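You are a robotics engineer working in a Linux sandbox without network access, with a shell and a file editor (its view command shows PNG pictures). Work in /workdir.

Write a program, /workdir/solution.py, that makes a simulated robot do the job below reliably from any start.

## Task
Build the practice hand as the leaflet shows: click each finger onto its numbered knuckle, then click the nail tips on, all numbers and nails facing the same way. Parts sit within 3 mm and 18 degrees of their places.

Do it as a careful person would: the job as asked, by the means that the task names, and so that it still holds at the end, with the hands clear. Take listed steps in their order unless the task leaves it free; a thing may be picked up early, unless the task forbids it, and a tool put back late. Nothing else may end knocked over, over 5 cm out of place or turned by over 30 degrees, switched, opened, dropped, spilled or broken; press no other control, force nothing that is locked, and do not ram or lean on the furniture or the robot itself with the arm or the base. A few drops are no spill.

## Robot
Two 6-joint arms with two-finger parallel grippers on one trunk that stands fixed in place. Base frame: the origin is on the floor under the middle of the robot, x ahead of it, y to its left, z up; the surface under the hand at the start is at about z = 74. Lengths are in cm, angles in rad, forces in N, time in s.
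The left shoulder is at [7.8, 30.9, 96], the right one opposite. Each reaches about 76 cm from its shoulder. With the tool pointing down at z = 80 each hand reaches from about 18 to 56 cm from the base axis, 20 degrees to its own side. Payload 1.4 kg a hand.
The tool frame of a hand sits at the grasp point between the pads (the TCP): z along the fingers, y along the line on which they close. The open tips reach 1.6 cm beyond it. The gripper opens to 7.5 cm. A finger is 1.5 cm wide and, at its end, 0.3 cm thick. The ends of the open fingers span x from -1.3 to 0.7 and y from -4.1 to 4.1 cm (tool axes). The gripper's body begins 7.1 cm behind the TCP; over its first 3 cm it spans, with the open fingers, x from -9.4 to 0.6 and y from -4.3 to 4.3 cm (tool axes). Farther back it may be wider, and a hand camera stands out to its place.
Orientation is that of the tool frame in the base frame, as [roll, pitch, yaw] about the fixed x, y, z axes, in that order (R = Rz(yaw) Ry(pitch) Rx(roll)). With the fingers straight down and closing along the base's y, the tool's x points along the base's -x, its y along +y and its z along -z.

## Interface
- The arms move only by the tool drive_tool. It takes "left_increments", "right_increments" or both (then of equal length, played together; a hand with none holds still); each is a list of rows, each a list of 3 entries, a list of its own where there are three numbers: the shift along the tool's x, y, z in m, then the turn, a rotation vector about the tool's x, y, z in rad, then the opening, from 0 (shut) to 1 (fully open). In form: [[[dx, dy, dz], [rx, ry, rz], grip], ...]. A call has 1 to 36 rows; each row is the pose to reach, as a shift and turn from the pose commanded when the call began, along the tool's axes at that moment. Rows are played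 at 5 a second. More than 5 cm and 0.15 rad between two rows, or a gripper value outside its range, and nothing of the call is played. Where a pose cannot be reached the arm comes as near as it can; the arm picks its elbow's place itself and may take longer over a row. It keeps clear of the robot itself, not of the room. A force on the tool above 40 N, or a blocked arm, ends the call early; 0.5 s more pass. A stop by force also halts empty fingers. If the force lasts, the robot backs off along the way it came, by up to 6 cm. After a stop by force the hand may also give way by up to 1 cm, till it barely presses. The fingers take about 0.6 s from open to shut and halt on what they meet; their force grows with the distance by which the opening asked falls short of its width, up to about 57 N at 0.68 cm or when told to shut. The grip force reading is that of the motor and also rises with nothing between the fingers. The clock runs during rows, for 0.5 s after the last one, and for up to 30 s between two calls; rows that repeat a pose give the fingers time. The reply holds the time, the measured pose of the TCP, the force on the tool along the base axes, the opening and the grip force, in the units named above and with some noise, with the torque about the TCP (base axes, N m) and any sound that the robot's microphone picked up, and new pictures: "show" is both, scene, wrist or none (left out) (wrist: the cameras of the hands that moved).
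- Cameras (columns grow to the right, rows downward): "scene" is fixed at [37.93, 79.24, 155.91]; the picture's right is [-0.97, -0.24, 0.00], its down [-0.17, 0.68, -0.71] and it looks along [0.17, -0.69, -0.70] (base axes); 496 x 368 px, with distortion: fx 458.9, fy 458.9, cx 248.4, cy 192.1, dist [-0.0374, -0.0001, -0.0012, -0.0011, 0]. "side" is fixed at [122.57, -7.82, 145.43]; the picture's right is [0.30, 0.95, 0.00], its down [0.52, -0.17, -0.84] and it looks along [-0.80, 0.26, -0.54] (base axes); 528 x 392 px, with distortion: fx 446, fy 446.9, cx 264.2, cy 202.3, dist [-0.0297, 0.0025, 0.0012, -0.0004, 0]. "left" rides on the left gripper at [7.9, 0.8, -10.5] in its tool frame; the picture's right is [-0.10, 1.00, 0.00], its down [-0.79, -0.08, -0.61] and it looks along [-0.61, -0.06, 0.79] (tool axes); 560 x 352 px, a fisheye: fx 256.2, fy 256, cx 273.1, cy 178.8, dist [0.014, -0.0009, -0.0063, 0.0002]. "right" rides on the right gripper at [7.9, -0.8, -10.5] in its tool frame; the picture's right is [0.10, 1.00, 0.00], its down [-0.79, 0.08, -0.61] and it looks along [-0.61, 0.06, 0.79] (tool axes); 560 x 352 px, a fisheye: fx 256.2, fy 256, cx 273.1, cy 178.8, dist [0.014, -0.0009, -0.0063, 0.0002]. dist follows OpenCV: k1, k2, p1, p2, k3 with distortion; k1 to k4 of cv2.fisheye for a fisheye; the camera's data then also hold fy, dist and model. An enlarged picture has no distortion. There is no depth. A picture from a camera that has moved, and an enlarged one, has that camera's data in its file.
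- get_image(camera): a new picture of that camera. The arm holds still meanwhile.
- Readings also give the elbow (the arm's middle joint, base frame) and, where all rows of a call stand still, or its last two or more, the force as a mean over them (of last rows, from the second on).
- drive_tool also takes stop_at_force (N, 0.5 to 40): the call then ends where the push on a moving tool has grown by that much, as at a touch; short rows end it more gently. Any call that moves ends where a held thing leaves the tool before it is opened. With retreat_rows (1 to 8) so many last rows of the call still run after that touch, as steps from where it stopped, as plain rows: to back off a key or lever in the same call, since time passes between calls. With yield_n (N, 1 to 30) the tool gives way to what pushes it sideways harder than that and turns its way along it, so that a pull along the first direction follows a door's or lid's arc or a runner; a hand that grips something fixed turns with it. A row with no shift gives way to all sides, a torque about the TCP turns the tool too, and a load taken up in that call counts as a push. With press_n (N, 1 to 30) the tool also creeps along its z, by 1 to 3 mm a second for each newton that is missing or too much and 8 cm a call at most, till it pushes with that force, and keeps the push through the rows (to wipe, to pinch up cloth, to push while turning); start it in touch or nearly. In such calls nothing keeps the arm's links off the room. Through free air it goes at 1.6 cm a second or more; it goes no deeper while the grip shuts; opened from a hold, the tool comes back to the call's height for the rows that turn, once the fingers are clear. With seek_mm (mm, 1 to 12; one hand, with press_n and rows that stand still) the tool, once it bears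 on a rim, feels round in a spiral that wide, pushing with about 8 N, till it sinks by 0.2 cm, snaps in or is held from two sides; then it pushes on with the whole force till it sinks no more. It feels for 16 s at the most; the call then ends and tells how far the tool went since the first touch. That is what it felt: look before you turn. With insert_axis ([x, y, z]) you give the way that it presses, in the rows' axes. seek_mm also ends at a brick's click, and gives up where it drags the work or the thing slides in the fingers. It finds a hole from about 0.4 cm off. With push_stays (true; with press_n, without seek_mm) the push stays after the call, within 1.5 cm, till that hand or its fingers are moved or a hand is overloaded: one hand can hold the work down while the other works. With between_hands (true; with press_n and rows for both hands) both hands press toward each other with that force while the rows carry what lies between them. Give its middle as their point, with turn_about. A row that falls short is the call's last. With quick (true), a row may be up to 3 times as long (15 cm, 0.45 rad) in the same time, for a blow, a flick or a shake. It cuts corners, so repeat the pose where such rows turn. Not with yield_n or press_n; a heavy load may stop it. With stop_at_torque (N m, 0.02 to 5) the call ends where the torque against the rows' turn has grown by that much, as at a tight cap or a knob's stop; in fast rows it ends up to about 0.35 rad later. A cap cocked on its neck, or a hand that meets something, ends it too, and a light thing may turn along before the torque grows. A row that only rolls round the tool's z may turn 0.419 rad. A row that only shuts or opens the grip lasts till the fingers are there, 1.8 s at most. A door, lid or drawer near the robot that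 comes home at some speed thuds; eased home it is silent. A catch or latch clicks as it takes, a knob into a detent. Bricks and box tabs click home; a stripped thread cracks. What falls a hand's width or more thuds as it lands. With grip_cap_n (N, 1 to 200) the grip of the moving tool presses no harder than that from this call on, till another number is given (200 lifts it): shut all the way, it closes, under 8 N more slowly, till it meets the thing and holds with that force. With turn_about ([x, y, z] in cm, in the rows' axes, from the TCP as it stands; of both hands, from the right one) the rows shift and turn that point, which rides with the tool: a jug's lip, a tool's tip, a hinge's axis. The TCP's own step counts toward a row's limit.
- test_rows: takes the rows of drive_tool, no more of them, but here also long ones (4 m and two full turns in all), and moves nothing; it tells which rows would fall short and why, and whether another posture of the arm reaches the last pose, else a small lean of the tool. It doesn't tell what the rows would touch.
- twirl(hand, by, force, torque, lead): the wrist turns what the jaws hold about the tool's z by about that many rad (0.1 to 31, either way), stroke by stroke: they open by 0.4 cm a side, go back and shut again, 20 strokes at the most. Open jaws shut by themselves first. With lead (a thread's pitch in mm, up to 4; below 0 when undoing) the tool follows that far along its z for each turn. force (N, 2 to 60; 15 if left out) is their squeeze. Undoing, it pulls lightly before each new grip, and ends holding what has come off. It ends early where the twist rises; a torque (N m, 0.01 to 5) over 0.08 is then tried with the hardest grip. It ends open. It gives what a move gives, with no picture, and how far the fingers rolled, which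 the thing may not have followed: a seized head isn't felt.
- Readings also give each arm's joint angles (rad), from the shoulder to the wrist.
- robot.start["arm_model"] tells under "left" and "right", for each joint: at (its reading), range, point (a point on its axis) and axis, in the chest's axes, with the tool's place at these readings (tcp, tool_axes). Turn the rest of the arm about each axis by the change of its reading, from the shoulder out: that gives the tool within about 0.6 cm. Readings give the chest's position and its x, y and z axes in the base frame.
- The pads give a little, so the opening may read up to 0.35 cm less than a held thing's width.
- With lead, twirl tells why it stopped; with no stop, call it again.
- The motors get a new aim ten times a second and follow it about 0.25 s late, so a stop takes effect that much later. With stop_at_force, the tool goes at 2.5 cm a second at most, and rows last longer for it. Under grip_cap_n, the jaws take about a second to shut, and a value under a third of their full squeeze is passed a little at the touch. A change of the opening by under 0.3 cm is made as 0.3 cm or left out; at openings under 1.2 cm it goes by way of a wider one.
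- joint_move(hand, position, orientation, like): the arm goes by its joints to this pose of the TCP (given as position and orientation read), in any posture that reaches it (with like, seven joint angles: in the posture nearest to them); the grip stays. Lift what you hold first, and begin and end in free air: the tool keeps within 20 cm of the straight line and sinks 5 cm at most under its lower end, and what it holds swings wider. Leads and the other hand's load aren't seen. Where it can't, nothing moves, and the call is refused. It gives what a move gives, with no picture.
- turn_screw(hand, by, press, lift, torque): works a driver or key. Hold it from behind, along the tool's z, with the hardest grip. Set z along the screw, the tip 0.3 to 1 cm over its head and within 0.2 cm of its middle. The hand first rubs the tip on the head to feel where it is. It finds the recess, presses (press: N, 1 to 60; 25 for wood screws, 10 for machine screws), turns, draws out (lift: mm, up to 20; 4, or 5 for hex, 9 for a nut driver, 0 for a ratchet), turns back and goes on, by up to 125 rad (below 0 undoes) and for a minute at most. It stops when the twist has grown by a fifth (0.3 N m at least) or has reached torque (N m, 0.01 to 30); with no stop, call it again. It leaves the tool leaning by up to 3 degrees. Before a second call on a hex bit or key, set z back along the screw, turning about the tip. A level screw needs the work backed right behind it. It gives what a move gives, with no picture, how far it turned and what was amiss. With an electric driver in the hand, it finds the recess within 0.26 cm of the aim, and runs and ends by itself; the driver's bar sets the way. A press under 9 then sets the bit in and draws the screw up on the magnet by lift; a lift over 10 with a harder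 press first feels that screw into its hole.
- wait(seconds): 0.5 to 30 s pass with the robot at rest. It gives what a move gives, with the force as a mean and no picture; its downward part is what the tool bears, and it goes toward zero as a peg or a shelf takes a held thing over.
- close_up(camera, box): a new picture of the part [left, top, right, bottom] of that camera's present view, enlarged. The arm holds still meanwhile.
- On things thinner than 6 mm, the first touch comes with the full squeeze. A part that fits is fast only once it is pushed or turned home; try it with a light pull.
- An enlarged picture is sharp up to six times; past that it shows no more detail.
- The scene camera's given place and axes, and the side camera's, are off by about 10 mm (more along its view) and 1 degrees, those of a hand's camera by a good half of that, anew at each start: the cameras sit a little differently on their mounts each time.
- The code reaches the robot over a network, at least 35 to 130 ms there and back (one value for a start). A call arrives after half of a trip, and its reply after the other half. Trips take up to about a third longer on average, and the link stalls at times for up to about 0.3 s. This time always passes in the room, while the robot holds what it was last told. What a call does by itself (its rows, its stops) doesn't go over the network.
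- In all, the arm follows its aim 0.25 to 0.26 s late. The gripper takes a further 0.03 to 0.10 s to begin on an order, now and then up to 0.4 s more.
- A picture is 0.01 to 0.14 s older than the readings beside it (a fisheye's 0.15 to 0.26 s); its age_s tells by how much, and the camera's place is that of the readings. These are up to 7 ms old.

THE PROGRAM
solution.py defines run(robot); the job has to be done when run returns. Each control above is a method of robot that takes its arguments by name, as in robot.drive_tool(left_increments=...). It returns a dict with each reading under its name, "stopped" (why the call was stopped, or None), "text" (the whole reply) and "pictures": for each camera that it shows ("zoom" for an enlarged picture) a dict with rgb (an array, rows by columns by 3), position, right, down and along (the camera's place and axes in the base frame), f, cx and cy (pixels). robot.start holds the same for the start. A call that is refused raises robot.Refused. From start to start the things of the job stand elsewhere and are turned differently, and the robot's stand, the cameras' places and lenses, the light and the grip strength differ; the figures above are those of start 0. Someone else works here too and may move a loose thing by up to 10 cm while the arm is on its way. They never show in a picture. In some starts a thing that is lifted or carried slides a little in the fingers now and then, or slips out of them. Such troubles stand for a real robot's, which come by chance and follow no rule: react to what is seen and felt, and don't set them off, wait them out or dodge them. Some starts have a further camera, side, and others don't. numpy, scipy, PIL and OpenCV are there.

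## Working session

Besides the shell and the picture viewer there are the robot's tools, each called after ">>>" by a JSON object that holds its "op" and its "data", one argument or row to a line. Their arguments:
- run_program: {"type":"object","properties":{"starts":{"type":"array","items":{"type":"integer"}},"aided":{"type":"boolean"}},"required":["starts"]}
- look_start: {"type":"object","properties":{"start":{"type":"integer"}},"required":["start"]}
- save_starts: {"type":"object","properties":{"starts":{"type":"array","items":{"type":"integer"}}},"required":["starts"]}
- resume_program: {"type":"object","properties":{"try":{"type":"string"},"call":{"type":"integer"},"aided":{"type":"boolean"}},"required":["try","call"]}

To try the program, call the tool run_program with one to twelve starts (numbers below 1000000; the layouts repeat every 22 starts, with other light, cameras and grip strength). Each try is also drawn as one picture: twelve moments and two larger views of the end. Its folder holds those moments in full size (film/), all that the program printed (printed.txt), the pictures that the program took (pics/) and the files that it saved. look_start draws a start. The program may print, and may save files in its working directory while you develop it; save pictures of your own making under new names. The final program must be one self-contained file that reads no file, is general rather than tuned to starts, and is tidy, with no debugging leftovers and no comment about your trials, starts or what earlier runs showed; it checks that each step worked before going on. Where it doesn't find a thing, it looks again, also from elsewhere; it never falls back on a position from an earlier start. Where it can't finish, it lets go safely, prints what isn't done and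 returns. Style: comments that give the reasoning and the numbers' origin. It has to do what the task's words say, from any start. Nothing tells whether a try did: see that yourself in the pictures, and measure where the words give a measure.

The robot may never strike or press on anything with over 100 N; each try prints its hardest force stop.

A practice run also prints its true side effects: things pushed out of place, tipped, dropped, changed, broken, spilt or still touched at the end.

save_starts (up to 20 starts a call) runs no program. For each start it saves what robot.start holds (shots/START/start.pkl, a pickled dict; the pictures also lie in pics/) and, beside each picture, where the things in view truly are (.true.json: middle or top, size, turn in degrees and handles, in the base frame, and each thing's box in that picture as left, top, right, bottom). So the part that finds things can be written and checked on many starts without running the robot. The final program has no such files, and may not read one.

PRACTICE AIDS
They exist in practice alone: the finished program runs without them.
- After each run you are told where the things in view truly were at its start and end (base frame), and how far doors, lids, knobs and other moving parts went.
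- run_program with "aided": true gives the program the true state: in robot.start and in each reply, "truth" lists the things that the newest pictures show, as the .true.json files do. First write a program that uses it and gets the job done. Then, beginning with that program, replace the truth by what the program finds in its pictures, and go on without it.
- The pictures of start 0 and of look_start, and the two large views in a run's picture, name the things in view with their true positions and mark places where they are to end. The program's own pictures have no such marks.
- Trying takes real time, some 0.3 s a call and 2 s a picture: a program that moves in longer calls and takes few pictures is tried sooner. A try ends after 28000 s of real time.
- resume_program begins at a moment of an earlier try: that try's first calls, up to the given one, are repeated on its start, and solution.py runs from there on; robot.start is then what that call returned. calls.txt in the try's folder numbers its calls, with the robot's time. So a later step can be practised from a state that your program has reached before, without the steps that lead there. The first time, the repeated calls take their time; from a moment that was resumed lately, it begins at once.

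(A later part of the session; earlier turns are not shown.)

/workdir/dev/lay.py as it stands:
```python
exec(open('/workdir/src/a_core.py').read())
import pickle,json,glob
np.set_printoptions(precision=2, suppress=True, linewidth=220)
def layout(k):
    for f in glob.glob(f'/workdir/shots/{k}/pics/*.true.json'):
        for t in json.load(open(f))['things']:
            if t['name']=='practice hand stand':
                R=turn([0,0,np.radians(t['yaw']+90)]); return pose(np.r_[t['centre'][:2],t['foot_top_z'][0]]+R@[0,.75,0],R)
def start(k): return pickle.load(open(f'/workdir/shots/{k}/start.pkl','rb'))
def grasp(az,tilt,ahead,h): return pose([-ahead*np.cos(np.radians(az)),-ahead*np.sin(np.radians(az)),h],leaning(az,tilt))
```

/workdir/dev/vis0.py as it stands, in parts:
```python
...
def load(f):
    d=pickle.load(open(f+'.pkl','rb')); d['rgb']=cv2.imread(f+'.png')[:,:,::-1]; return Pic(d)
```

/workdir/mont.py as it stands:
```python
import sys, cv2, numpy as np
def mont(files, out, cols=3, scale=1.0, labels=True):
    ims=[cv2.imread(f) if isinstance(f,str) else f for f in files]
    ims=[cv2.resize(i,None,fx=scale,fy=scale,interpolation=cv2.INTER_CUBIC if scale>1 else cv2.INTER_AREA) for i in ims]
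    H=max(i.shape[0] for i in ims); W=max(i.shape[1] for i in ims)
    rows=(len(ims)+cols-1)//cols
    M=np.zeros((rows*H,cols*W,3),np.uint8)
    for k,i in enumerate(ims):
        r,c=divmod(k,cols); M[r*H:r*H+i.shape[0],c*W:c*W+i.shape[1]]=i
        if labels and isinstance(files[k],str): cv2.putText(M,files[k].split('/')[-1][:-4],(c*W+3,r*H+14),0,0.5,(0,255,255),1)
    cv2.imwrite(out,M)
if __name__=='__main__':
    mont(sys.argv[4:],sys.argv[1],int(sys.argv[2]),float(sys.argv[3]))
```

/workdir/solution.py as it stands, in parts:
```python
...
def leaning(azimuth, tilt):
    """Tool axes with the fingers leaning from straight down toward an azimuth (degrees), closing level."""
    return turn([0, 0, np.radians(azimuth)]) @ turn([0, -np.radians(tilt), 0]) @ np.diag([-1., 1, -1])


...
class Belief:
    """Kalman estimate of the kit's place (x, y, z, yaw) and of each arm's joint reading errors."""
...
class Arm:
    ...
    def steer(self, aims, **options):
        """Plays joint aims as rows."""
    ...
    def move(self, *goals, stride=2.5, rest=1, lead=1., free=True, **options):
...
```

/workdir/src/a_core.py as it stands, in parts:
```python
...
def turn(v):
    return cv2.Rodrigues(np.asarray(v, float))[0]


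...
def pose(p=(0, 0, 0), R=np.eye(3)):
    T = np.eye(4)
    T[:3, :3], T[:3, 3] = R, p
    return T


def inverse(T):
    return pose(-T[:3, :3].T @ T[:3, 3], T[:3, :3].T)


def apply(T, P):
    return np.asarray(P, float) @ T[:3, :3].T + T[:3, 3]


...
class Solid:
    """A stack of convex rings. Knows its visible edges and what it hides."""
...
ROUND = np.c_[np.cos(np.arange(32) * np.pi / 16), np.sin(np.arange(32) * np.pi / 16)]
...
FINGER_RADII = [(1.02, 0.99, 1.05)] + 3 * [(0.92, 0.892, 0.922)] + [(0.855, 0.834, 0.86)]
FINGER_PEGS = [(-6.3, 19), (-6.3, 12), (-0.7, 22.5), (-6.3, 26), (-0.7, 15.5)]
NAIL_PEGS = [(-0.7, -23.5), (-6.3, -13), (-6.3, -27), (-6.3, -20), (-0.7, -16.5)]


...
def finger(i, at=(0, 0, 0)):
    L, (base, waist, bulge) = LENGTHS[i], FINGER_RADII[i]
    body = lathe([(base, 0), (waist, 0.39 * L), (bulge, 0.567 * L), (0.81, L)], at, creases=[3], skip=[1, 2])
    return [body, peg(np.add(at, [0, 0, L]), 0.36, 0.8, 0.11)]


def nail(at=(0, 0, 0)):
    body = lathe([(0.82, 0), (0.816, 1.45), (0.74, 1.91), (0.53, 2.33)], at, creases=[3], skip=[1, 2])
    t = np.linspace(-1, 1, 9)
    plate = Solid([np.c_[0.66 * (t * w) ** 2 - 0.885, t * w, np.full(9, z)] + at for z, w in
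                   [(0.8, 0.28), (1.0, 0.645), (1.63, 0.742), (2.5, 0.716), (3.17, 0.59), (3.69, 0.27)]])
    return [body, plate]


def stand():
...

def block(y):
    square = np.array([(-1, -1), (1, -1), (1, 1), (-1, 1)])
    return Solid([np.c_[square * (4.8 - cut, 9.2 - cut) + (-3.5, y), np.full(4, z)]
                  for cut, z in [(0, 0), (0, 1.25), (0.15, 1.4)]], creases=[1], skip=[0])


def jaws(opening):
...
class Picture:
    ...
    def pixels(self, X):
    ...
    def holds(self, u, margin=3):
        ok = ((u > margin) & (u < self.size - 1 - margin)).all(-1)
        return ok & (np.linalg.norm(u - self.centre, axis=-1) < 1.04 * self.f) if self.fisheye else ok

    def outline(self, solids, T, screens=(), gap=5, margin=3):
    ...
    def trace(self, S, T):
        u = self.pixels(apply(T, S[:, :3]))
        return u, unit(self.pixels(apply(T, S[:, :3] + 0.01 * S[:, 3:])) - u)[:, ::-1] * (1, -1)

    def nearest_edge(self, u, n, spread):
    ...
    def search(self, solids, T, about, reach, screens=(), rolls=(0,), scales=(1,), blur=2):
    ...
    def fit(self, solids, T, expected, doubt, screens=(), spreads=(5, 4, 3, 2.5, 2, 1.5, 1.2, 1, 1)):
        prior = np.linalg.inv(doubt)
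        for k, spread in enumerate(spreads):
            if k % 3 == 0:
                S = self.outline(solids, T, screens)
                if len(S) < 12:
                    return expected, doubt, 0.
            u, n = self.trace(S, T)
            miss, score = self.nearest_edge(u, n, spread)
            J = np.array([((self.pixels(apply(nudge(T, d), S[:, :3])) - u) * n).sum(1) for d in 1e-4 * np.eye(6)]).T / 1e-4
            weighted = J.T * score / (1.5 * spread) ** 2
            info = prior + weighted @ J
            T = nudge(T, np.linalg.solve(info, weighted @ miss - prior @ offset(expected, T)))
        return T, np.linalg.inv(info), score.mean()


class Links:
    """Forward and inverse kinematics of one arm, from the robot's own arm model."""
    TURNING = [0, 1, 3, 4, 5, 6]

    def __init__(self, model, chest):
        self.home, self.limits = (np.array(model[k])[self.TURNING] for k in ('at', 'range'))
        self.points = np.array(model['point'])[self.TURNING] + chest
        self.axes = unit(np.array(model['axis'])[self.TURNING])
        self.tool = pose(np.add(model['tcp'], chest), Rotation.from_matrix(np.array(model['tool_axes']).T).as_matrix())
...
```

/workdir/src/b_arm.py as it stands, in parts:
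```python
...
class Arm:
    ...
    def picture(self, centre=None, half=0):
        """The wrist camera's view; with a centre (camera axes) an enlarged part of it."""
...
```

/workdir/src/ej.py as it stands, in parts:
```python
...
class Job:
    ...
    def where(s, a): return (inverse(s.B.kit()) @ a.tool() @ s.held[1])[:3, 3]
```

```bash
cd /workdir; ls runs/012_start0 runs/012_start0/pics shots/0 shots/0/pics; cat shots/0/pics/000_scene.true.json | head -c 3500; cat dev/clear2.py; cat dev/clear.py
```

```text
runs/012_start0:
calls.txt
film
film.png
moves.pkl
o.png
over.pkl
pics
printed.txt
solution.py

runs/012_start0/pics:
000_left.json
000_left.png
000_right.json
000_right.png
000_scene.json
000_scene.png
000_side.json
000_side.png
004_left.json
004_left.png

shots/0:
pics
start.pkl

shots/0/pics:
000_left.json
000_left.png
000_left.true.json
000_right.json
000_right.png
000_right.true.json
000_scene.json
000_scene.png
000_scene.true.json
000_side.json
000_side.png
000_side.true.json
{"time_s": 0.0, "things": [{"name": "practice hand stand", "centre": [51.9, 6.1, 82.5], "size": [13.5, 12.0, 15.5], "yaw": -89.0, "tilt": 0, "foot_top_z": [74.8, 90.3], "box": [240, 170, 290, 248]}, {"name": "practice thumb", "centre": [45.2, 25.7, 78.4], "size": [2.0, 1.9, 4.4], "yaw": -89.0, "tilt": 0, "foot_top_z": [76.2, 80.6], "box": [272, 284, 282, 302]}, {"name": "red nail tip", "centre": [51.7, -16.7, 78.0], "size": [1.6, 1.7, 3.7], "yaw": -89.0, "tilt": 0, "foot_top_z": [76.2, 79.9], "box": [283, 151, 290, 163]}, {"name": "practice index finger", "centre": [45.3, 18.7, 79.1], "size": [1.8, 1.8, 5.8], "yaw": -89.0, "tilt": 0, "foot_top_z": [76.2, 82.0], "box": [279, 253, 286, 273]}, {"name": "blue nail tip", "centre": [45.8, -6.3, 78.0], "size": [1.6, 1.7, 3.7], "yaw": -89.0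, "tilt": 0, "foot_top_z": [76.2, 79.9], "box": [297, 180, 306, 193]}, {"name": "practice middle finger", "centre": [50.7, 29.3, 79.6], "size": [1.8, 1.8, 6.8], "yaw": -89.0, "tilt": 0, "foot_top_z": [76.2, 83.0], "box": [241, 286, 251, 310]}, {"name": "yellow nail tip", "centre": [46.1, -20.3, 78.0], "size": [1.6, 1.7, 3.7], "yaw": -89.0, "tilt": 0, "foot_top_z": [76.2, 79.9], "box": [305, 146, 313, 158]}, {"name": "practice ring finger", "centre": [45.0, 32.7, 79.3], "size": [1.8, 1.8, 6.3], "yaw": -89.0, "tilt": 0, "foot_top_z": [76.2, 82.5], "box": [265, 309, 275, 332]}, {"name": "green nail tip", "centre": [46.0, -13.3, 78.0], "size": [1.6, 1.7, 3.7], "yaw": -89.0, "tilt": 0, "foot_top_z": [76.2, 79.9], "box": [302, 163, 309, 175]}, {"name": "practice little finger", "centre": [50.8, 22.3, 78.6], "size": [1.7, 1.6, 4.8], "yaw": -89.0, "tilt": 0, "foot_top_z": [76.2, 81.0], "box": [249, 263, 258, 281]}, {"name": "purple nail tip", "centre": [51.5, -9.7, 78.0], "size": [1.6, 1.7, 3.7], "yaw": -89.0, "tilt": 0, "foot_top_z": [76.2, 79.9], "box": [278, 168, 286, 180]}, {"name": "scrap tray", "centre": [48.5, -32.5, 75.2], "size": [10.0, 9.0, 2.4], "yaw": -90.0, "tilt": 0, "foot_top_z": [74.0, 76.4], "box": [289, 118, 324, 147]}, {"name": "nail peg block", "centre": [48.8, -13.2, 75.8], "size": [18.4, 9.6, 2.0], "yaw": -89.0, "tilt": 0, "foot_top_z": [74.8, 76.8], "box": [275, 148, 316, 202]}, {"name": "finger peg block", "centre": [48.0, 25.8, 76.0], "size": [18.4, 9.6, 2.4], "yaw": -89.0, "tilt": 0, "foot_top_z": [74.8, 77.2], "box": [229, 256, 290, 343]}]}__name__='x'
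exec(open('/workdir/dev/clear.py').read()); exec(open('/workdir/dev/lay.py').read())
LY=[layout(k) for k in range(22)]; order=np.argsort([T[1,3] for T in LY])
s=start(0); K={h:Links(s['arm_model'][h],s['chest position']) for h in('left','right')}
def margin(h,T,F=0):
    k=K[h]; q,e=k.solve(T,k.home)
    if e>.05: return -1
    if F: q=q+k.forward(q,True)[1][2]*-F/100/[80,80,80,10,10,10]
    return min((q-k.limits[:,0]).min(),(k.limits[:,1]-q).min(),q[2]-.3)
def show(st,i,side,az,tilt,ahead,h):
    O=obst(st,i); dst=KNUCKLES[i]+[0,0,LENGTHS[i]*(st=='n')]; top=LENGTHS[i] if st=='f' else 1.6; src=np.r_[(FINGER_PEGS if st=='f' else NAIL_PEGS)[i],1.4]
    G=grasp(az,tilt,ahead,h); w=2*(FINGER_RADII[i][0] if st=='f' else .82); up=1.5 if st=='f' else 1.1
    c0=clearance(apply(pose(dst)@G,grip_pts(w-.1)),O); c1=clearance(apply(pose(dst)@G,grip_pts(w+.3)),O)
    P=grip_pts(w-.1); c2=min(clearance(apply(pose(dst+[-x,0,up])@G,P),O) for x in(0,.4,.8,1.2))
    tips=apply(G,grip_pts(w)); u=np.array([np.cos(np.radians(az)),np.sin(np.radians(az)),0]); lo=tips[tips[:,2]<top]
    c=''
    for k in order:
        a=margin(side,LY[k]@pose(src)@G); b=min(margin(side,LY[k]@pose(dst+[0,0,5])@G),margin(side,LY[k]@pose(dst)@G)); f=margin(side,LY[k]@pose(dst)@G,30)
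        c+='p' if a<=.04 else 's' if b<=.04 else 'f' if f<0 else '#'
    print(f'{st}{i} {side:5s} az{az:4d} t{tilt} a{ahead:.1f} h{h:.1f}  shut {c0:5.2f} open {c1:5.2f} path {c2:5.2f} grip {grip_len(tilt,ahead,h,top):.2f} low {tips[:,2].min():.2f} far {(lo@u).max():.2f} ',c)
import sys
for l in sys.stdin:
    if l.strip(): a=l.split(); show(a[0][0],int(a[0][1]),a[1],int(a[2]),int(a[3]),float(a[4]),float(a[5]))
exec(open('/workdir/src/a_core.py').read())
import pickle,sys
np.set_printoptions(precision=2, suppress=True, linewidth=220)
# point samples of the gripper surface (tool frame)
def grip_pts(w):
    P=[]
    for s in jaws(w):
        V=s.corners[1:-1]
        for a,b in zip(V[:-1],V[1:]):
            for t in np.linspace(0,1,max(2,int(abs(a[0,2]-b[0,2])/.1))):
                r=a*(1-t)+b*t
                for k in range(4): P+= [r[k]*(1-u)+r[(k+1)%4]*u for u in np.linspace(0,1,16 if k%2 else 5)]
    return np.array(P)
def obst(stage,i):
    # list of (x,y,[(r,z)...]) obstacles when part (stage,i) goes on
    O=[]; order=[0,1,4,2,3]; done=order[:order.index(i)]
    for k in range(5):
        x,y,z=KNUCKLES[k]; prof=[(KNUCKLE_RADII[k],z)]
        has_f= stage=='n' or k in done
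        if k==i:
            if stage=='n': prof+=[(FINGER_RADII[k][2],z+.57*LENGTHS[k]),(.85,z+.85*LENGTHS[k]),(.81,z+LENGTHS[k])]
            O.append((x,y,prof,True)); continue
        if has_f:
            L=LENGTHS[k]; prof+=[(FINGER_RADII[k][2],z+.57*L),(.88,z+.8*L),(.84,z+L)]
            if stage=='n' and k in done: prof+=[(.82,z+L+1.6),(.72,z+L+2.33)]; O+=[(x-.6,y+dy,[(.25,z+L+(3.7 if dy==0 else 3.2))],False) for dy in(-.45,0,.45)]
            else: prof+=[(.36,z+L+.8)]
        else: prof+=[(.425,z+1.2)]
        O.append((x,y,prof,False))
    return O
def clearance(P,O,dz=0):
    best=9
    for x,y,prof,own in O:
        if own: continue
        d=np.hypot(P[:,0]-x,P[:,1]-y)
        for r,z in prof:
            a,b=d-r,P[:,2]-z; c=np.where((a<0)&(b<0),np.maximum(a,b),np.hypot(np.maximum(a,0),np.maximum(b,0))); best=min(best,c.min())
    return best
def grip_len(tilt,ahead,h,top):
    t=np.radians(tilt); zs=np.linspace(0,top,200); up=zs-h
    x=-ahead*np.cos(t)-up*np.sin(t); z=ahead*np.sin(t)-up*np.cos(t)
    ok=(x<.7)&(z<1.6)&(x>np.interp(z,[-3.6,-1.15,.2,1.5,1.6],[-5.14,-2.93,-1.7,-.45,-.35]))&(z>-1.2)
    return ok.sum()*top/200
if __name__=='__main__':
  for stage in 'fn':
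    for i in [0,1,4,2,3]:
        O=obst(stage,i); base=KNUCKLES[i]+[0,0,LENGTHS[i]*(stage=='n')]; top=LENGTHS[i] if stage=='f' else 1.6
        w=2*(FINGER_RADII[i][0] if stage=='f' else .82)+.3; P0=grip_pts(w)
        print(stage,i,'  cells: clearance/ahead/h  for grip length >=',1.5 if stage=='f' else .8)
        for az in(60,45,30,15,0,-15,-30,-45,-60,-75):
            row=''
            for tilt in(25,35,45,55):
                R=leaning(az,tilt); P=P0@R.T; best=(-9,0,0); u=np.array([np.cos(np.radians(az)),np.sin(np.radians(az)),0])
                for ahead in np.arange(0,1.3,.1):
                    hs=[h for h in np.arange(top+1.6,1.5,-.1) if min(grip_len(tilt,ahead+e,h,top) for e in(-.1,.1))>=(1.5 if stage=='f' else .8)]
                    if not hs: continue
                    c=min(clearance(P+base-ahead*u+[0,0,hs[0]],O),1.5)
                    if c>best[0]: best=(c,ahead,hs[0])
                row+=' | %5.2f %3.1f %3.1f'%best
            print('az %4d'%az,row)
```

```bash
cd /workdir; python3 mont.py pics/a.png 3 0.9 runs/012_start{0,5,8,12,17,21}/o.png; python3 mont.py pics/b.png 2 1 shots/0/pics/000_{scene,side,left,right}.png; cat src/e5.py; cat src/e4.py
```

```text
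def run(robot):
    j = Job(robot); a = j.L
    for i, G, offs in [(0, grasp(0, 45, .7, 3.0), [(0,0),(.1,0),(-.1,0),(0,.1),(0,-.1),(.2,0),(-.2,0),(0,.2),(0,-.2),(.3,0),(-.3,0),(0,.3),(0,-.3),(0,0)]), (1, grasp(-30, 45, .6, 4.), [(0,0)])]:
        print('PART', i)
        j.pick(a, ('f', i), G, first=i == 0)
        dst = KNUCKLES[i]; goal = j.hover(a, dst, 1.7)
        for n, off in enumerate(offs):
            o = pose(j.B.kit()[:3, :3] @ np.r_[off, 0])
            a.settle(o @ goal(1.5), j.held[1][:3, 3], level=.05, height=.15); w0 = j.where(a) - dst
            r = a.move(o @ goal(0), stride=.3, rest=2, free=False)
            print('OFF', off, 'from', w0, 'to', j.where(a) - dst, r['left_force'], 'heard' in r['text'])
            if n < len(offs) - 1:
                a.press(a.tool(), np.zeros(3), rest=0)
                a.move(o @ goal(1.7), stride=.5)
                if n % 4 == 0: j.look(a, dst + [0, 0, 2], 'zoom', half=80, reach=8)
        j.look(a, dst + [0, 0, 2], 'on', half=80, reach=12)
        if j.where(a)[2] - dst[2] < .8:
            for F in (3, 6, 9, 12, 15, 18, 21, 24, 27):
                r = a.press(goal(0), np.array([0, 0, -F])); print(F, j.where(a) - dst, brief(r))
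                if 'click' in r['text']: break
            r = a.press(goal(0), np.zeros(3)); print(brief(r))
        j.look(a, dst + [0, 0, 2], 'pressed', half=80, reach=12)
        r = a.open_to(2.8); print(brief(r))
        j.at[('f', i)] = dst; j.held = None
        a.move(pose([0, 0, 5.]) @ a.tool(), stride=1., rest=2)
        j.look(a, dst, 'after', reach=20)
        T = a.tool(); T[2, 3] = 101; a.move(T)
def run(robot):
    j = Job(robot); a = j.L; G = grasp(-30, 45, .6, 1.63); a.grip = 0
    at = np.array([-9., 4, 0.]); log = []
    a.move(j.W(at + [0, 0, 16], G), j.W(at + [0, 0, 6], G), rest=2)
    j.look(a, [0, 0, 3], 'h', reach=40)
    a.settle(j.W(at + [0, 0, 2], G), level=.3, height=.3)
    aim = [a.q + a.play]
    def cmd(q, n=1, rest=2, **kw):
        o = a.links.forward(aim[0]); rows = [offset(o, a.links.forward(aim[0] + (q - aim[0]) * k / n)) for k in range(1, n + 1)]
        r = a.play_rows(rows + rows[-1:] * rest, **kw); aim[0] = q
        T, J = a.links.forward(a.q, True); J[:3] /= 100
        w = np.r_[r.get('left_mean force', r['left_force']), r['left_ft_torque']]
        log.append((q, a.q, w, J)); pickle.dump(log, open('press.pkl', 'wb'))
        print('e', ((q - a.q) * 1000).round(), 'tau', -J.T @ w, 'w', w, 'p', T[:3, 3], r['stopped'])
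    q0 = a.links.solve(j.W(at + [0, 0, -.8], G), a.q)[0] - j.B.x[a.slots]
    cmd(q0, 5)
    q0 = a.q.copy(); J = a.links.forward(q0, True)[1]; J[:3] /= 100
    K = np.array([80, 80, 80, 30, 30, 30.])
    for F in (0, 4, 8, 12, 16, 20, 12, 4, 12):
        cmd(q0 + J.T @ [0, 0, -F, 0, 0, 0] / K, 2)
    base = q0 + J.T @ [0, 0, -12, 0, 0, 0] / K
    for k in range(6):
        for s in (1, -1, 0):
            cmd(base + np.eye(6)[k] * s * (.015 if k < 3 else .04), 2)
    cmd(q0, 3); a.play *= 0
    a.move(j.W(at + [0, 0, 4], G))
    # push the stand's disc and the finger block sideways
    for name, p0, p1 in (('disc', [-8.2, 0, .5], [-4.5, 0, .5]), ('block', [-10.5, 15.5, .5], [-6.8, 15.5, .5])):
        G = grasp(0, 45, 1.3, 1.63)
        a.move(j.W(np.add(p0, [0, 0, 4]), G)); a.settle(j.W(np.add(p0, [0, 0, 4]), G)); j.look(a, p0, 'h', reach=20); a.settle(j.W(p0, G), level=.3)
        r = a.move(j.W(p1, G), stride=.5, stop_at_force=20); print(name, brief(r))
        a.move(j.W(np.add(p0, [0, 0, 0.5]), G), j.W(np.add(p0, [0, 0, 4]), G))
```

View /workdir/pics/a.png

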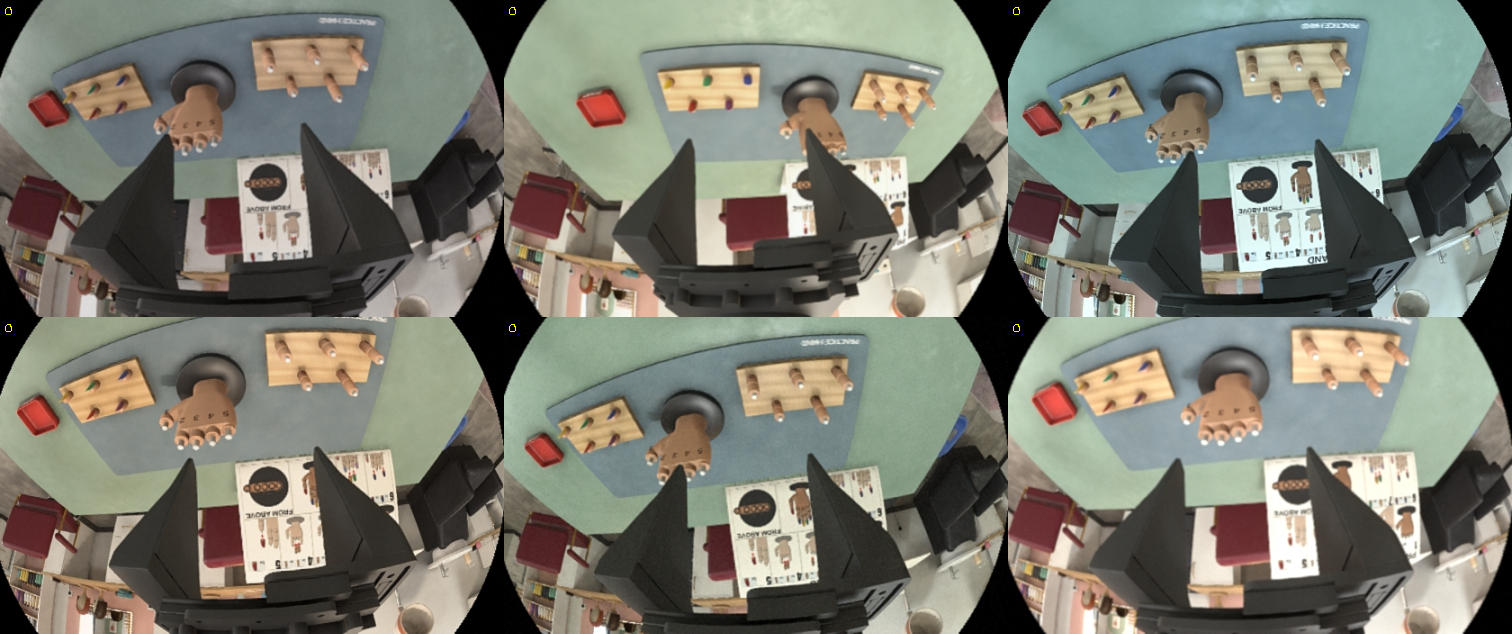

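View /workdir/pics/b.png

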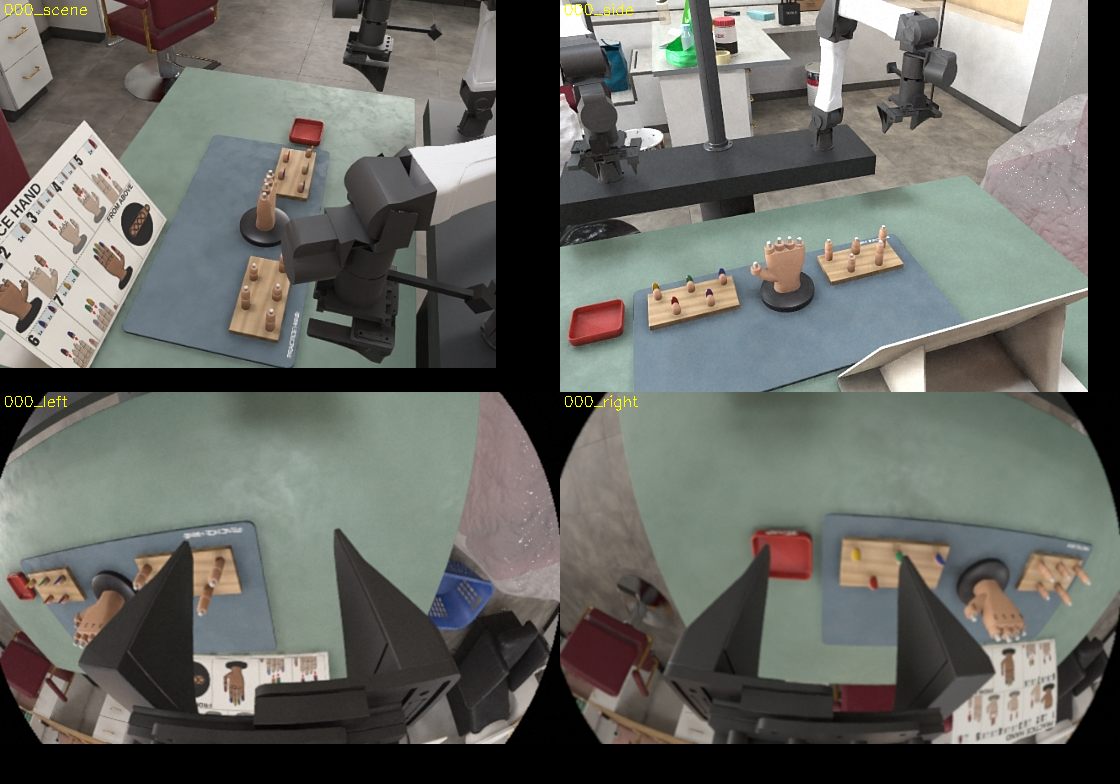

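```bash
cd /workdir; cp src/a_core.py src/old_a_core.py; cp src/b_arm.py src/old_b_arm.py; cp src/x_dbg.py src/old_x_dbg.py
sed -i 's#src/a_core.py#src/old_a_core.py#' dev/lay.py dev/clear.py
python3 - <<'E'
s=open('src/a_core.py').read()
s=s.replace('''FINGER_PEGS = [(-6.3, 19), (-6.3, 12), (-0.7, 22.5), (-6.3, 26), (-0.7, 15.5)]
NAIL_PEGS = [(-0.7, -23.5), (-6.3, -13), (-6.3, -27), (-6.3, -20), (-0.7, -16.5)]
''','''FINGER_PEGS = np.array([(-2.8, 0, 1.4), (-2.8, -7, 1.4), (2.8, 3.5, 1.4), (-2.8, 7, 1.4), (2.8, -3.5, 1.4)])
NAIL_PEGS = FINGER_PEGS[[4, 3, 1, 0, 2]]
''')
s=s.replace('''def block(y):
    square = np.array([(-1, -1), (1, -1), (1, 1), (-1, 1)])
    return Solid([np.c_[square * (4.8 - cut, 9.2 - cut) + (-3.5, y), np.full(4, z)]
                  for cut, z in [(0, 0), (0, 1.25), (0.15, 1.4)]], creases=[1], skip=[0])
''','''def block():
    square = np.array([(-1, -1), (1, -1), (1, 1), (-1, 1)])
    return [Solid([np.c_[square * (4.8 - cut, 9.2 - cut), np.full(4, z)]
                   for cut, z in [(0, 0), (0, 1.25), (0.15, 1.4)]], creases=[1], skip=[0])]
''')
s=s.replace('''class Links:''','''    def spots(self, camera, level, disc):
        """Likely places (x, y, yaw) of the stand's dark disc or of a wooden block, from a plan view at that height."""
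        step = 0.4
        x, y = np.meshgrid(np.arange(15, 90, step), np.arange(-60, 85, step))
        u = self.pixels(apply(inverse(camera), np.dstack([x, y, np.full_like(x, level)])))
        plan = cv2.remap(self.rgb, u.astype(np.float32), None, cv2.INTER_LINEAR)
        red, _, blue = cv2.split(cv2.GaussianBlur(np.log(plan + np.float32(15)), (0, 0), 1))
        if disc:
            tone, yaws = -blue, [0.]
            sides = [(6 * ROUND[k:k + 8], ROUND[k:k + 8]) for k in (4, 12, 20)]
        else:
            tone, yaws = red - blue, np.radians(np.arange(-88, 90, 4))
            run = np.linspace(-0.85, 0.85, 16)[:, None]
            sides = [((n + run * n[::-1]) * (4.8, 9.2), n) for n in np.array([(1, 0), (-1, 0), (0, 1), (0, -1)])]
        contrast = []
        for yaw in yaws:
            steps = []
            for rim, normal in sides:
                kernel = np.zeros((61, 61), np.float32)
                for sign in (1, -1):
                    cells = np.round((rim - sign * 0.9 * normal) @ turn([0, 0, yaw])[:2, :2].T / step).astype(int) + 30
                    np.add.at(kernel, (cells[:, 1], cells[:, 0]), sign / len(rim))
                steps.append(cv2.filter2D(tone, -1, kernel))
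            contrast.append(np.min(steps, 0))
        best, found = np.max(contrast, 0) * self.holds(u, 15), []
        while len(found) < 3 and best.max() > 0.1:
            k = np.unravel_index(best.argmax(), best.shape)
            found.append((x[k], y[k], yaws[np.argmax([c[k] for c in contrast])], best[k]))
            best[np.hypot(x - x[k], y - y[k]) < 9] = 0
        return found


class Links:''').replace('''score.mean()


    def spots''','''score.mean()

    def spots''')
open('src/a_core.py','w').write(s)
E
cat > dev/find0.py <<'E'
exec(open('/workdir/dev/lay.py').read()); exec(open('/workdir/src/a_core.py').read())
import time
for k in [0,1,2,4,5,7,8,12,15,17,19,21]:
    shot,cam,mount=pickle.load(open(f'/workdir/runs/012_start{k}/over.pkl','rb'))[0]; p=Picture(shot); K=layout(k)
    t=time.time(); a=p.spots(cam,76.2,True); b=p.spots(cam,76.2,False)
    f=lambda L:' '.join('(%.1f %.1f %.0f|%.2f)'%(*apply(inverse(K),[x,y,0])[:2],np.degrees(w),s) for x,y,w,s in L)
    print(k,'%.1fs'%(time.time()-t),f(a),' || ',f(b))
E
python3 dev/find0.py
```

```text
0 0.6s (33.3 10.2 0|0.60) (-0.5 -0.0 0|0.42) (-3.6 -38.0 0|0.34)  ||  (-2.8 -20.4 4|0.40) (-3.4 19.2 4|0.37) (7.1 -3.4 68|0.22)
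1 0.5s (1.1 -1.4 0|0.49) (-4.1 -41.4 0|0.35) (30.3 -30.2 0|0.31)  ||  (-2.5 -21.8 4|0.37) (-1.3 17.8 -4|0.32) (9.5 -2.2 -84|0.21)
2 0.5s (37.3 -6.1 0|0.72) (26.0 8.0 0|0.59) (-3.8 1.3 0|0.53)  ||  (-7.1 -17.6 -4|0.41) (-6.4 19.6 -4|0.30) (3.5 -0.4 68|0.12)
4 0.5s (-0.3 -2.1 0|0.55) (37.9 -29.9 0|0.31) (-0.4 -44.1 0|0.26)  ||  (-3.7 15.8 -4|0.37) (-2.7 -23.0 -4|0.28) (8.1 -1.4 84|0.21)
5 0.5s (-4.0 -44.7 0|0.48) (-1.5 -1.7 0|0.46) (24.7 58.1 0|0.42)  ||  (-5.3 -20.8 -4|0.37) (-3.2 16.6 -4|0.30) (6.7 2.3 -40|0.15)
7 0.5s (-8.4 -38.5 0|0.53) (-0.3 -1.1 0|0.50) (27.6 6.7 0|0.36)  ||  (-5.8 -20.6 -4|0.48) (-1.2 18.1 -4|0.35) (7.3 -0.2 -72|0.19)
8 0.5s (31.3 8.3 0|0.62) (-1.8 -0.6 0|0.53) (38.2 32.0 0|0.49)  ||  (-3.9 18.3 4|0.41) (-4.1 -20.9 4|0.36) (6.0 -5.7 72|0.17)
12 0.5s (31.5 7.7 0|0.65) (-1.1 -0.5 0|0.51) (32.5 22.9 0|0.37)  ||  (-3.6 17.9 4|0.37) (-3.5 -20.9 4|0.33) (6.4 -4.3 68|0.15)
15 0.5s (29.6 9.4 0|0.72) (32.6 -71.0 0|0.51) (-1.8 0.4 0|0.50)  ||  (-4.7 -19.2 4|0.49) (-4.9 18.8 -4|0.38) (43.1 -6.0 -20|0.14)
17 0.5s (35.7 8.9 0|0.58) (1.3 -0.7 0|0.47) (33.7 -18.3 0|0.36)  ||  (-3.1 18.5 8|0.36) (1.3 -47.1 36|0.20) (11.7 -6.7 16|0.16)
19 0.5s (26.0 10.1 0|0.54) (-6.8 -34.3 0|0.48) (41.8 27.8 0|0.46)  ||  (-4.4 21.0 -4|0.32) (-7.1 -16.3 -12|0.27) (1.5 1.6 80|0.13)
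21 0.5s (-0.6 0.3 0|0.51) (-4.8 -37.7 0|0.41) (28.5 13.8 0|0.38)  ||  (-4.1 -19.7 4|0.48) (-3.5 18.7 4|0.36) (-2.4 -36.1 -36|0.13)
```

```bash
cd /workdir; python3 - <<'E'
s=open('src/a_core.py').read()
s=s.replace("np.arange(15, 90, step), np.arange(-60, 85, step)","np.arange(20, 78, step), np.arange(-60, 85, step)")
s=s.replace("tone, yaws = -blue, [0.]","tone, yaws = -np.maximum(red, blue), [0.]")
s=s.replace("np.max(contrast, 0) * self.holds(u, 15), []","np.max(contrast, 0) * self.holds(u, 15) * (x < 70), []")
s=s.replace("found.append((x[k], y[k], yaws[np.argmax([c[k] for c in contrast])], best[k]))","found.append((x[k], y[k], yaws[np.argmax([c[k] for c in contrast])]))")
s=s.replace('''    def spots(''','''    def agreement(self, solids, T, screens=()):
        """The share of a shape's visible outline that lies on an edge in the picture."""
        S = self.outline(solids, T, screens, gap=3)
        return self.nearest_edge(*self.trace(S, T), 1)[1].mean() if len(S) > 8 else 0.

    def spots(''')
open('src/a_core.py','w').write(s)
E
cat > dev/find1.py <<'E'
exec(open('/workdir/dev/lay.py').read()); exec(open('/workdir/src/a_core.py').read())
import time
FP=[x for i in range(5) for x in finger(i,FINGER_PEGS[i])]; NP=[x for i in range(5) for x in nail(NAIL_PEGS[i])]
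D=np.diag([2,2,2,.06,.06,.1])**2
for k in [0,1,2,4,5,7,8,12,15,17,19,21]:
    shot,cam,mount=pickle.load(open(f'/workdir/runs/012_start{k}/over.pkl','rb'))[0]; p=Picture(shot); K=layout(k); sc=[(jaws(7.5),inverse(mount),.15)]
    t=time.time(); out=[]
    for x,y,_ in p.spots(cam,76.2,True):
        for w in (-.3,-.15,0,.15,.3):
            T0=inverse(cam)@pose((x,y,74.8),turn([0,0,w])); T=p.search(stand(),T0,[0,0,0],12,sc,rolls=(-.05,0,.05)); T,C,q=p.fit(stand(),T,T0,D,sc); out.append((q,x,y,w,T))
    out.sort(key=lambda o:-o[0]); T=out[0][4]
    print(k,'%.1fs'%(time.time()-t),' '.join('(%.0f %.0f %.2f|%.2f)'%(*apply(inverse(K),[x,y,0])[:2],w,q) for q,x,y,w,_ in out[:7]))
    cam2=K@inverse(T)
    for x,y,w in p.spots(cam2,76.2,False):
        s=''
        for P in (FP,NP):
            for e in (0,np.pi):
                T0=inverse(cam2)@pose((x,y,74.8),turn([0,0,w+e])); T=p.search(block()+P,T0,[0,0,0],8,sc); T,C,q=p.fit(block()+P,T,T0,D/4,sc); s+=' %.2f/%.2f'%(q,p.agreement(P,T,sc))
        print('    (%.1f %.1f %.0f)'%(*apply(inverse(K),[x,y,0])[:2],np.degrees(w)),s)
E
python3 dev/find1.py
```

```text
0 0.7s (-1 -0 0.00|0.73) (-1 -0 0.15|0.69) (-1 -0 -0.15|0.64) (-1 -0 0.30|0.58) (-1 -0 -0.30|0.54) (16 -12 -0.15|0.35) (16 -12 0.00|0.33)
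    (-3.8 -20.0 4)  0.48/0.31 0.23/0.15 0.80/0.74 0.40/0.15
    (-4.0 18.8 4)  0.70/0.63 0.32/0.05 0.58/0.33 0.41/0.06
    (6.5 -3.0 68)  0.24/0.25 0.20/0.18 0.29/0.28 0.24/0.22
1 0.7s (1 -1 -0.15|0.74) (1 -1 0.00|0.74) (1 -1 0.15|0.74) (1 -1 -0.30|0.59) (1 -1 0.30|0.48) (-7 -7 -0.15|0.21) (-7 -7 0.30|0.20)
    (-3.9 -19.8 0)  0.47/0.25 0.36/0.09 0.80/0.69 0.43/0.09
    (-3.9 19.0 4)  0.76/0.69 0.31/0.07 0.59/0.44 0.40/0.09
    (7.3 -0.2 -84)  0.25/0.22 0.23/0.17 0.28/0.21 0.25/0.20
2 1.0s (-4 1 0.00|0.72) (-4 1 -0.15|0.71) (-4 1 0.15|0.68) (-4 1 -0.30|0.53) (-4 1 0.30|0.49) (15 66 0.30|0.28) (18 12 -0.30|0.27)
    (-4.0 -19.5 -4)  0.44/0.25 0.35/0.10 0.73/0.64 0.44/0.12
    (-3.8 18.9 -4)  0.77/0.69 0.28/0.15 0.60/0.42 0.37/0.08
    (7.3 -1.5 72)  0.21/0.21 0.23/0.16 0.27/0.22 0.29/0.16
4 1.0s (-0 -2 -0.15|0.79) (-0 -2 0.00|0.79) (-0 -2 0.15|0.58) (-0 -2 -0.30|0.57) (-0 -2 0.30|0.52) (2 17 -0.30|0.26) (2 17 0.15|0.26)
    (-3.8 -19.8 -4)  0.46/0.24 0.36/0.08 0.82/0.71 0.45/0.08
    (-3.6 19.0 -4)  0.84/0.78 0.30/0.11 0.64/0.50 0.40/0.09
    (7.5 0.2 -80)  0.26/0.18 0.25/0.20 0.23/0.16 0.29/0.21
5 0.9s (-2 -2 -0.15|0.77) (-2 -2 0.00|0.76) (-2 -2 -0.30|0.64) (-2 -2 0.15|0.59) (-2 -2 0.30|0.55) (-8 -9 0.15|0.22) (-8 -9 0.00|0.21)
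    (-3.9 -19.9 -4)  0.41/0.14 0.34/0.05 0.76/0.54 0.44/0.09
    (-3.9 18.6 -4)  0.76/0.64 0.33/0.15 0.69/0.51 0.37/0.21
    (8.4 4.8 -36)  0.19/0.15 0.23/0.21 0.21/0.12 0.19/0.14
7 0.3s (-0 -1 0.00|0.73) (-0 -1 -0.15|0.73) (-0 -1 0.15|0.64) (-0 -1 -0.30|0.63) (-0 -1 0.30|0.51)
    (-4.0 -19.8 4)  0.42/0.17 0.29/0.07 0.75/0.53 0.43/0.07
    (-3.8 19.0 4)  0.77/0.69 0.31/0.09 0.62/0.44 0.35/0.10
    (6.8 1.8 -80)  0.23/0.13 0.22/0.17 0.26/0.16 0.26/0.22
8 0.7s (-2 -1 0.00|0.82) (-2 -1 -0.15|0.81) (-2 -1 0.15|0.81) (-2 -1 0.30|0.59) (-2 -1 -0.30|0.59) (21 71 0.30|0.23) (21 71 0.15|0.22)
    (-3.5 -19.7 4)  0.52/0.36 0.28/0.19 0.86/0.81 0.41/0.18
    (-4.1 19.5 4)  0.83/0.77 0.33/0.06 0.67/0.46 0.43/0.05
    (7.5 -4.1 32)  0.21/0.22 0.25/0.22 0.24/0.19 0.30/0.23
12 1.0s (-1 -1 0.00|0.80) (-1 -1 0.15|0.80) (-1 -1 -0.15|0.80) (-1 -1 -0.30|0.55) (-1 -1 0.30|0.52) (21 -5 -0.15|0.34) (21 -5 0.15|0.30)
    (-4.0 -19.7 4)  0.51/0.31 0.37/0.13 0.84/0.77 0.47/0.14
    (-3.4 19.1 4)  0.80/0.75 0.33/0.05 0.61/0.43 0.42/0.10
    (5.9 -3.5 48)  0.23/0.24 0.23/0.26 0.22/0.20 0.23/0.24
15 1.1s (-2 0 0.00|0.75) (-2 0 0.15|0.75) (-2 0 -0.15|0.75) (-2 0 -0.30|0.49) (-2 0 0.30|0.45) (-4 -42 -0.30|0.34) (-4 -42 -0.15|0.34)
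    (-3.7 -19.6 -4)  0.46/0.25 0.34/0.09 0.78/0.70 0.46/0.13
    (-3.5 18.8 4)  0.74/0.66 0.31/0.06 0.55/0.40 0.31/0.14
    (3.2 -0.7 80)  0.22/0.19 0.21/0.18 0.22/0.17 0.23/0.19
17 0.7s (1 -1 0.00|0.81) (1 -1 0.15|0.80) (1 -1 -0.15|0.62) (1 -1 0.30|0.60) (1 -1 -0.30|0.53) (17 73 0.15|0.26) (17 73 -0.30|0.23)
    (-3.7 -19.9 4)  0.51/0.34 0.28/0.19 0.82/0.78 0.43/0.18
    (-4.1 19.3 4)  0.79/0.75 0.34/0.07 0.66/0.45 0.44/0.08
    (5.9 -4.3 72)  0.25/0.21 0.22/0.21 0.28/0.24 0.23/0.21
19 1.1s (-4 2 -0.15|0.73) (-4 2 0.00|0.70) (-4 2 -0.30|0.49) (-4 2 0.15|0.48) (-4 2 0.30|0.40) (20 72 -0.15|0.29) (20 72 0.00|0.29)
    (-3.9 -19.8 -4)  0.47/0.24 0.35/0.10 0.78/0.69 0.46/0.10
    (-3.7 19.0 -4)  0.70/0.63 0.30/0.08 0.57/0.40 0.37/0.10
    (3.8 -0.3 80)  0.23/0.18 0.26/0.20 0.21/0.12 0.21/0.19
21 0.7s (-1 0 0.00|0.75) (-1 0 0.15|0.75) (-1 0 -0.15|0.59) (-1 0 -0.30|0.53) (-1 0 0.30|0.50) (23 13 0.30|0.31) (23 13 -0.30|0.29)
    (-3.9 -19.7 4)  0.47/0.26 0.34/0.11 0.79/0.68 0.46/0.15
    (-3.7 19.1 4)  0.77/0.70 0.33/0.05 0.58/0.43 0.41/0.10
    (5.2 -3.4 52)  0.20/0.18 0.18/0.18 0.19/0.23 0.21/0.21
```

```bash
cd /workdir; cat > src/e8.py <<'E'
def run(robot):
    B = Belief(); a = Arm(robot, 'left', B); rng = np.random.default_rng(0); log = []
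    a.move(pose((42, 22, 100), leaning(-50, 45)), rest=2); a.move(pose((44, 18, 97), leaning(-50, 45)), rest=2)
    lag = np.array([5.5, 15, 9]) / 1000; q0 = a.q.copy()
    for k in range(150):
        d = rng.choice([0, 1, 2, 3, 4, 6, 8, 12], 3) / 1000; s = np.sign(rng.normal(0, .01, 3) + (q0 - a.q)[:3])
        on = np.ones(3, bool) if k < 60 else np.arange(3) == k % 3
        aim = a.aim.copy(); aim[:3] = np.where(on, a.q[:3] + s * (d + lag), aim[:3]); before = a.q, a.aim
        a.steer([aim] * (1 if k % 2 else 3)); log.append((*before, aim, a.q, on, s, d))
    pickle.dump(log, open('steps.pkl', 'wb'))
E
cat src/old_a_core.py src/old_b_arm.py src/old_x_dbg.py src/e8.py > solution.py
```

```text
(no output)
```

>>> {"op": "run_program", "data": {
  "starts": [3,8]
}}

```text
start 3: the program ran to its end; ended at 147 s after 152 calls; force stops 0; side effects: none; picture: runs/013_start3/film.png
truly, at the start (base frame, cm): practice hand stand middle [52.0, 14.2, 82.5], turned -89.0 degrees; practice thumb middle [45.4, 33.8, 78.4], turned -89.0 degrees; red nail tip middle [51.6, -8.6, 78.0], turned -89.0 degrees; practice index finger middle [45.5, 26.8, 79.1], turned -89.0 degrees; blue nail tip middle [45.9, 1.8, 78.0], turned -89.0 degrees; practice middle finger middle [50.9, 37.4, 79.6], turned -89.0 degrees; yellow nail tip middle [46.1, -12.2, 78.0], turned -89.0 degrees; practice ring finger middle [45.2, 40.8, 79.3], turned -89.0 degrees; green nail tip middle [46.0, -5.2, 78.0], turned -89.0 degrees; practice little finger middle [51.0, 30.4, 78.6], turned -89.0 degrees; purple nail tip middle [51.5, -1.6, 78.0], turned -89.0 degrees; nail peg block middle [48.8, -5.1, 75.8], turned -89.0 degrees; scrap tray middle [48.5, -27.5,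 75.2], turned -90.0 degrees; finger peg block middle [48.2, 33.9, 76.0], turned -89.0 degrees
truly, at the end (base frame, cm): practice hand stand middle [52.0, 14.2, 82.5], turned -89.0 degrees; practice thumb middle [45.4, 33.8, 78.4], turned -89.0 degrees; red nail tip middle [51.6, -8.6, 78.0], turned -89.0 degrees; practice index finger middle [45.5, 26.8, 79.1], turned -89.0 degrees; blue nail tip middle [45.9, 1.8, 78.0], turned -89.0 degrees; practice middle finger middle [50.9, 37.4, 79.6], turned -89.0 degrees; yellow nail tip middle [46.1, -12.2, 78.0], turned -89.0 degrees; practice ring finger middle [45.2, 40.8, 79.3], turned -89.0 degrees; green nail tip middle [46.0, -5.2, 78.0], turned -89.0 degrees; practice little finger middle [51.0, 30.4, 78.6], turned -89.0 degrees; purple nail tip middle [51.5, -1.6, 78.0], turned -89.0 degrees; practice hand board middle [57.0, 15.0, 74.4], turned -89.0 degrees; finger peg block middle [48.2, 33.9, 76.0], turned -89.0 degrees; nail peg block middle [48.8, -5.1, 75.8], turned -89.0 degrees; scrap tray middle [48.5, -27.5, 75.2], turned -90.0 degrees

start 8: the program ran to its end; ended at 154 s after 152 calls; force stops 0; side effects: none; picture: runs/013_start8/film.png
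truly, at the start (base frame, cm): practice hand stand middle [52.0, 2.7, 82.5], turned -88.0 degrees; practice thumb middle [45.1, 22.2, 78.4], turned -88.0 degrees; red nail tip middle [52.0, -20.1, 78.0], turned -88.0 degrees; practice index finger middle [45.3, 15.3, 79.1], turned -88.0 degrees; blue nail tip middle [46.1, -9.7, 78.0], turned -88.0 degrees; practice middle finger middle [50.6, 25.9, 79.6], turned -88.0 degrees; yellow nail tip middle [46.5, -23.7, 78.0], turned -88.0 degrees; practice ring finger middle [44.9, 29.2, 79.3], turned -88.0 degrees; green nail tip middle [46.3, -16.7, 78.0], turned -88.0 degrees; practice little finger middle [50.8, 18.9, 78.6], turned -88.0 degrees; purple nail tip middle [51.8, -13.1, 78.0], turned -88.0 degrees; nail peg block middle [49.1, -16.6, 75.8], turned -88.0 degrees; finger peg block middle [47.9, 22.3, 76.0], turned -88.0 degrees; scrap tray middle [48.5, -37.5, 75.2], turned -90.0 degrees; practice hand board middle [57.0, 3.6, 74.4], turned -88.0 degrees
truly, at the end (base frame, cm): practice hand stand middle [52.0, 2.7, 82.5], turned -88.0 degrees; practice thumb middle [45.1, 22.2, 78.4], turned -88.0 degrees; red nail tip middle [52.0, -20.1, 78.0], turned -88.0 degrees; practice index finger middle [45.3, 15.3, 79.1], turned -88.0 degrees; blue nail tip middle [46.1, -9.7, 78.0], turned -88.0 degrees; practice middle finger middle [50.6, 25.9, 79.6], turned -88.0 degrees; yellow nail tip middle [46.5, -23.7, 78.0], turned -88.0 degrees; practice ring finger middle [44.9, 29.2, 79.3], turned -88.0 degrees; green nail tip middle [46.3, -16.7, 78.0], turned -88.0 degrees; practice little finger middle [50.8, 18.9, 78.6], turned -88.0 degrees; purple nail tip middle [51.8, -13.1, 78.0], turned -88.0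 degrees; finger peg block middle [47.9, 22.3, 76.0], turned -88.0 degrees; practice hand board middle [57.0, 3.6, 74.4], turned -88.0 degrees; nail peg block middle [49.1, -16.6, 75.8], turned -88.0 degrees; scrap tray middle [48.5, -37.5, 75.2], turned -90.0 degrees; practice hand leaflet middle [85.2, 27.6, 87.3], turned -89.0 degrees
```

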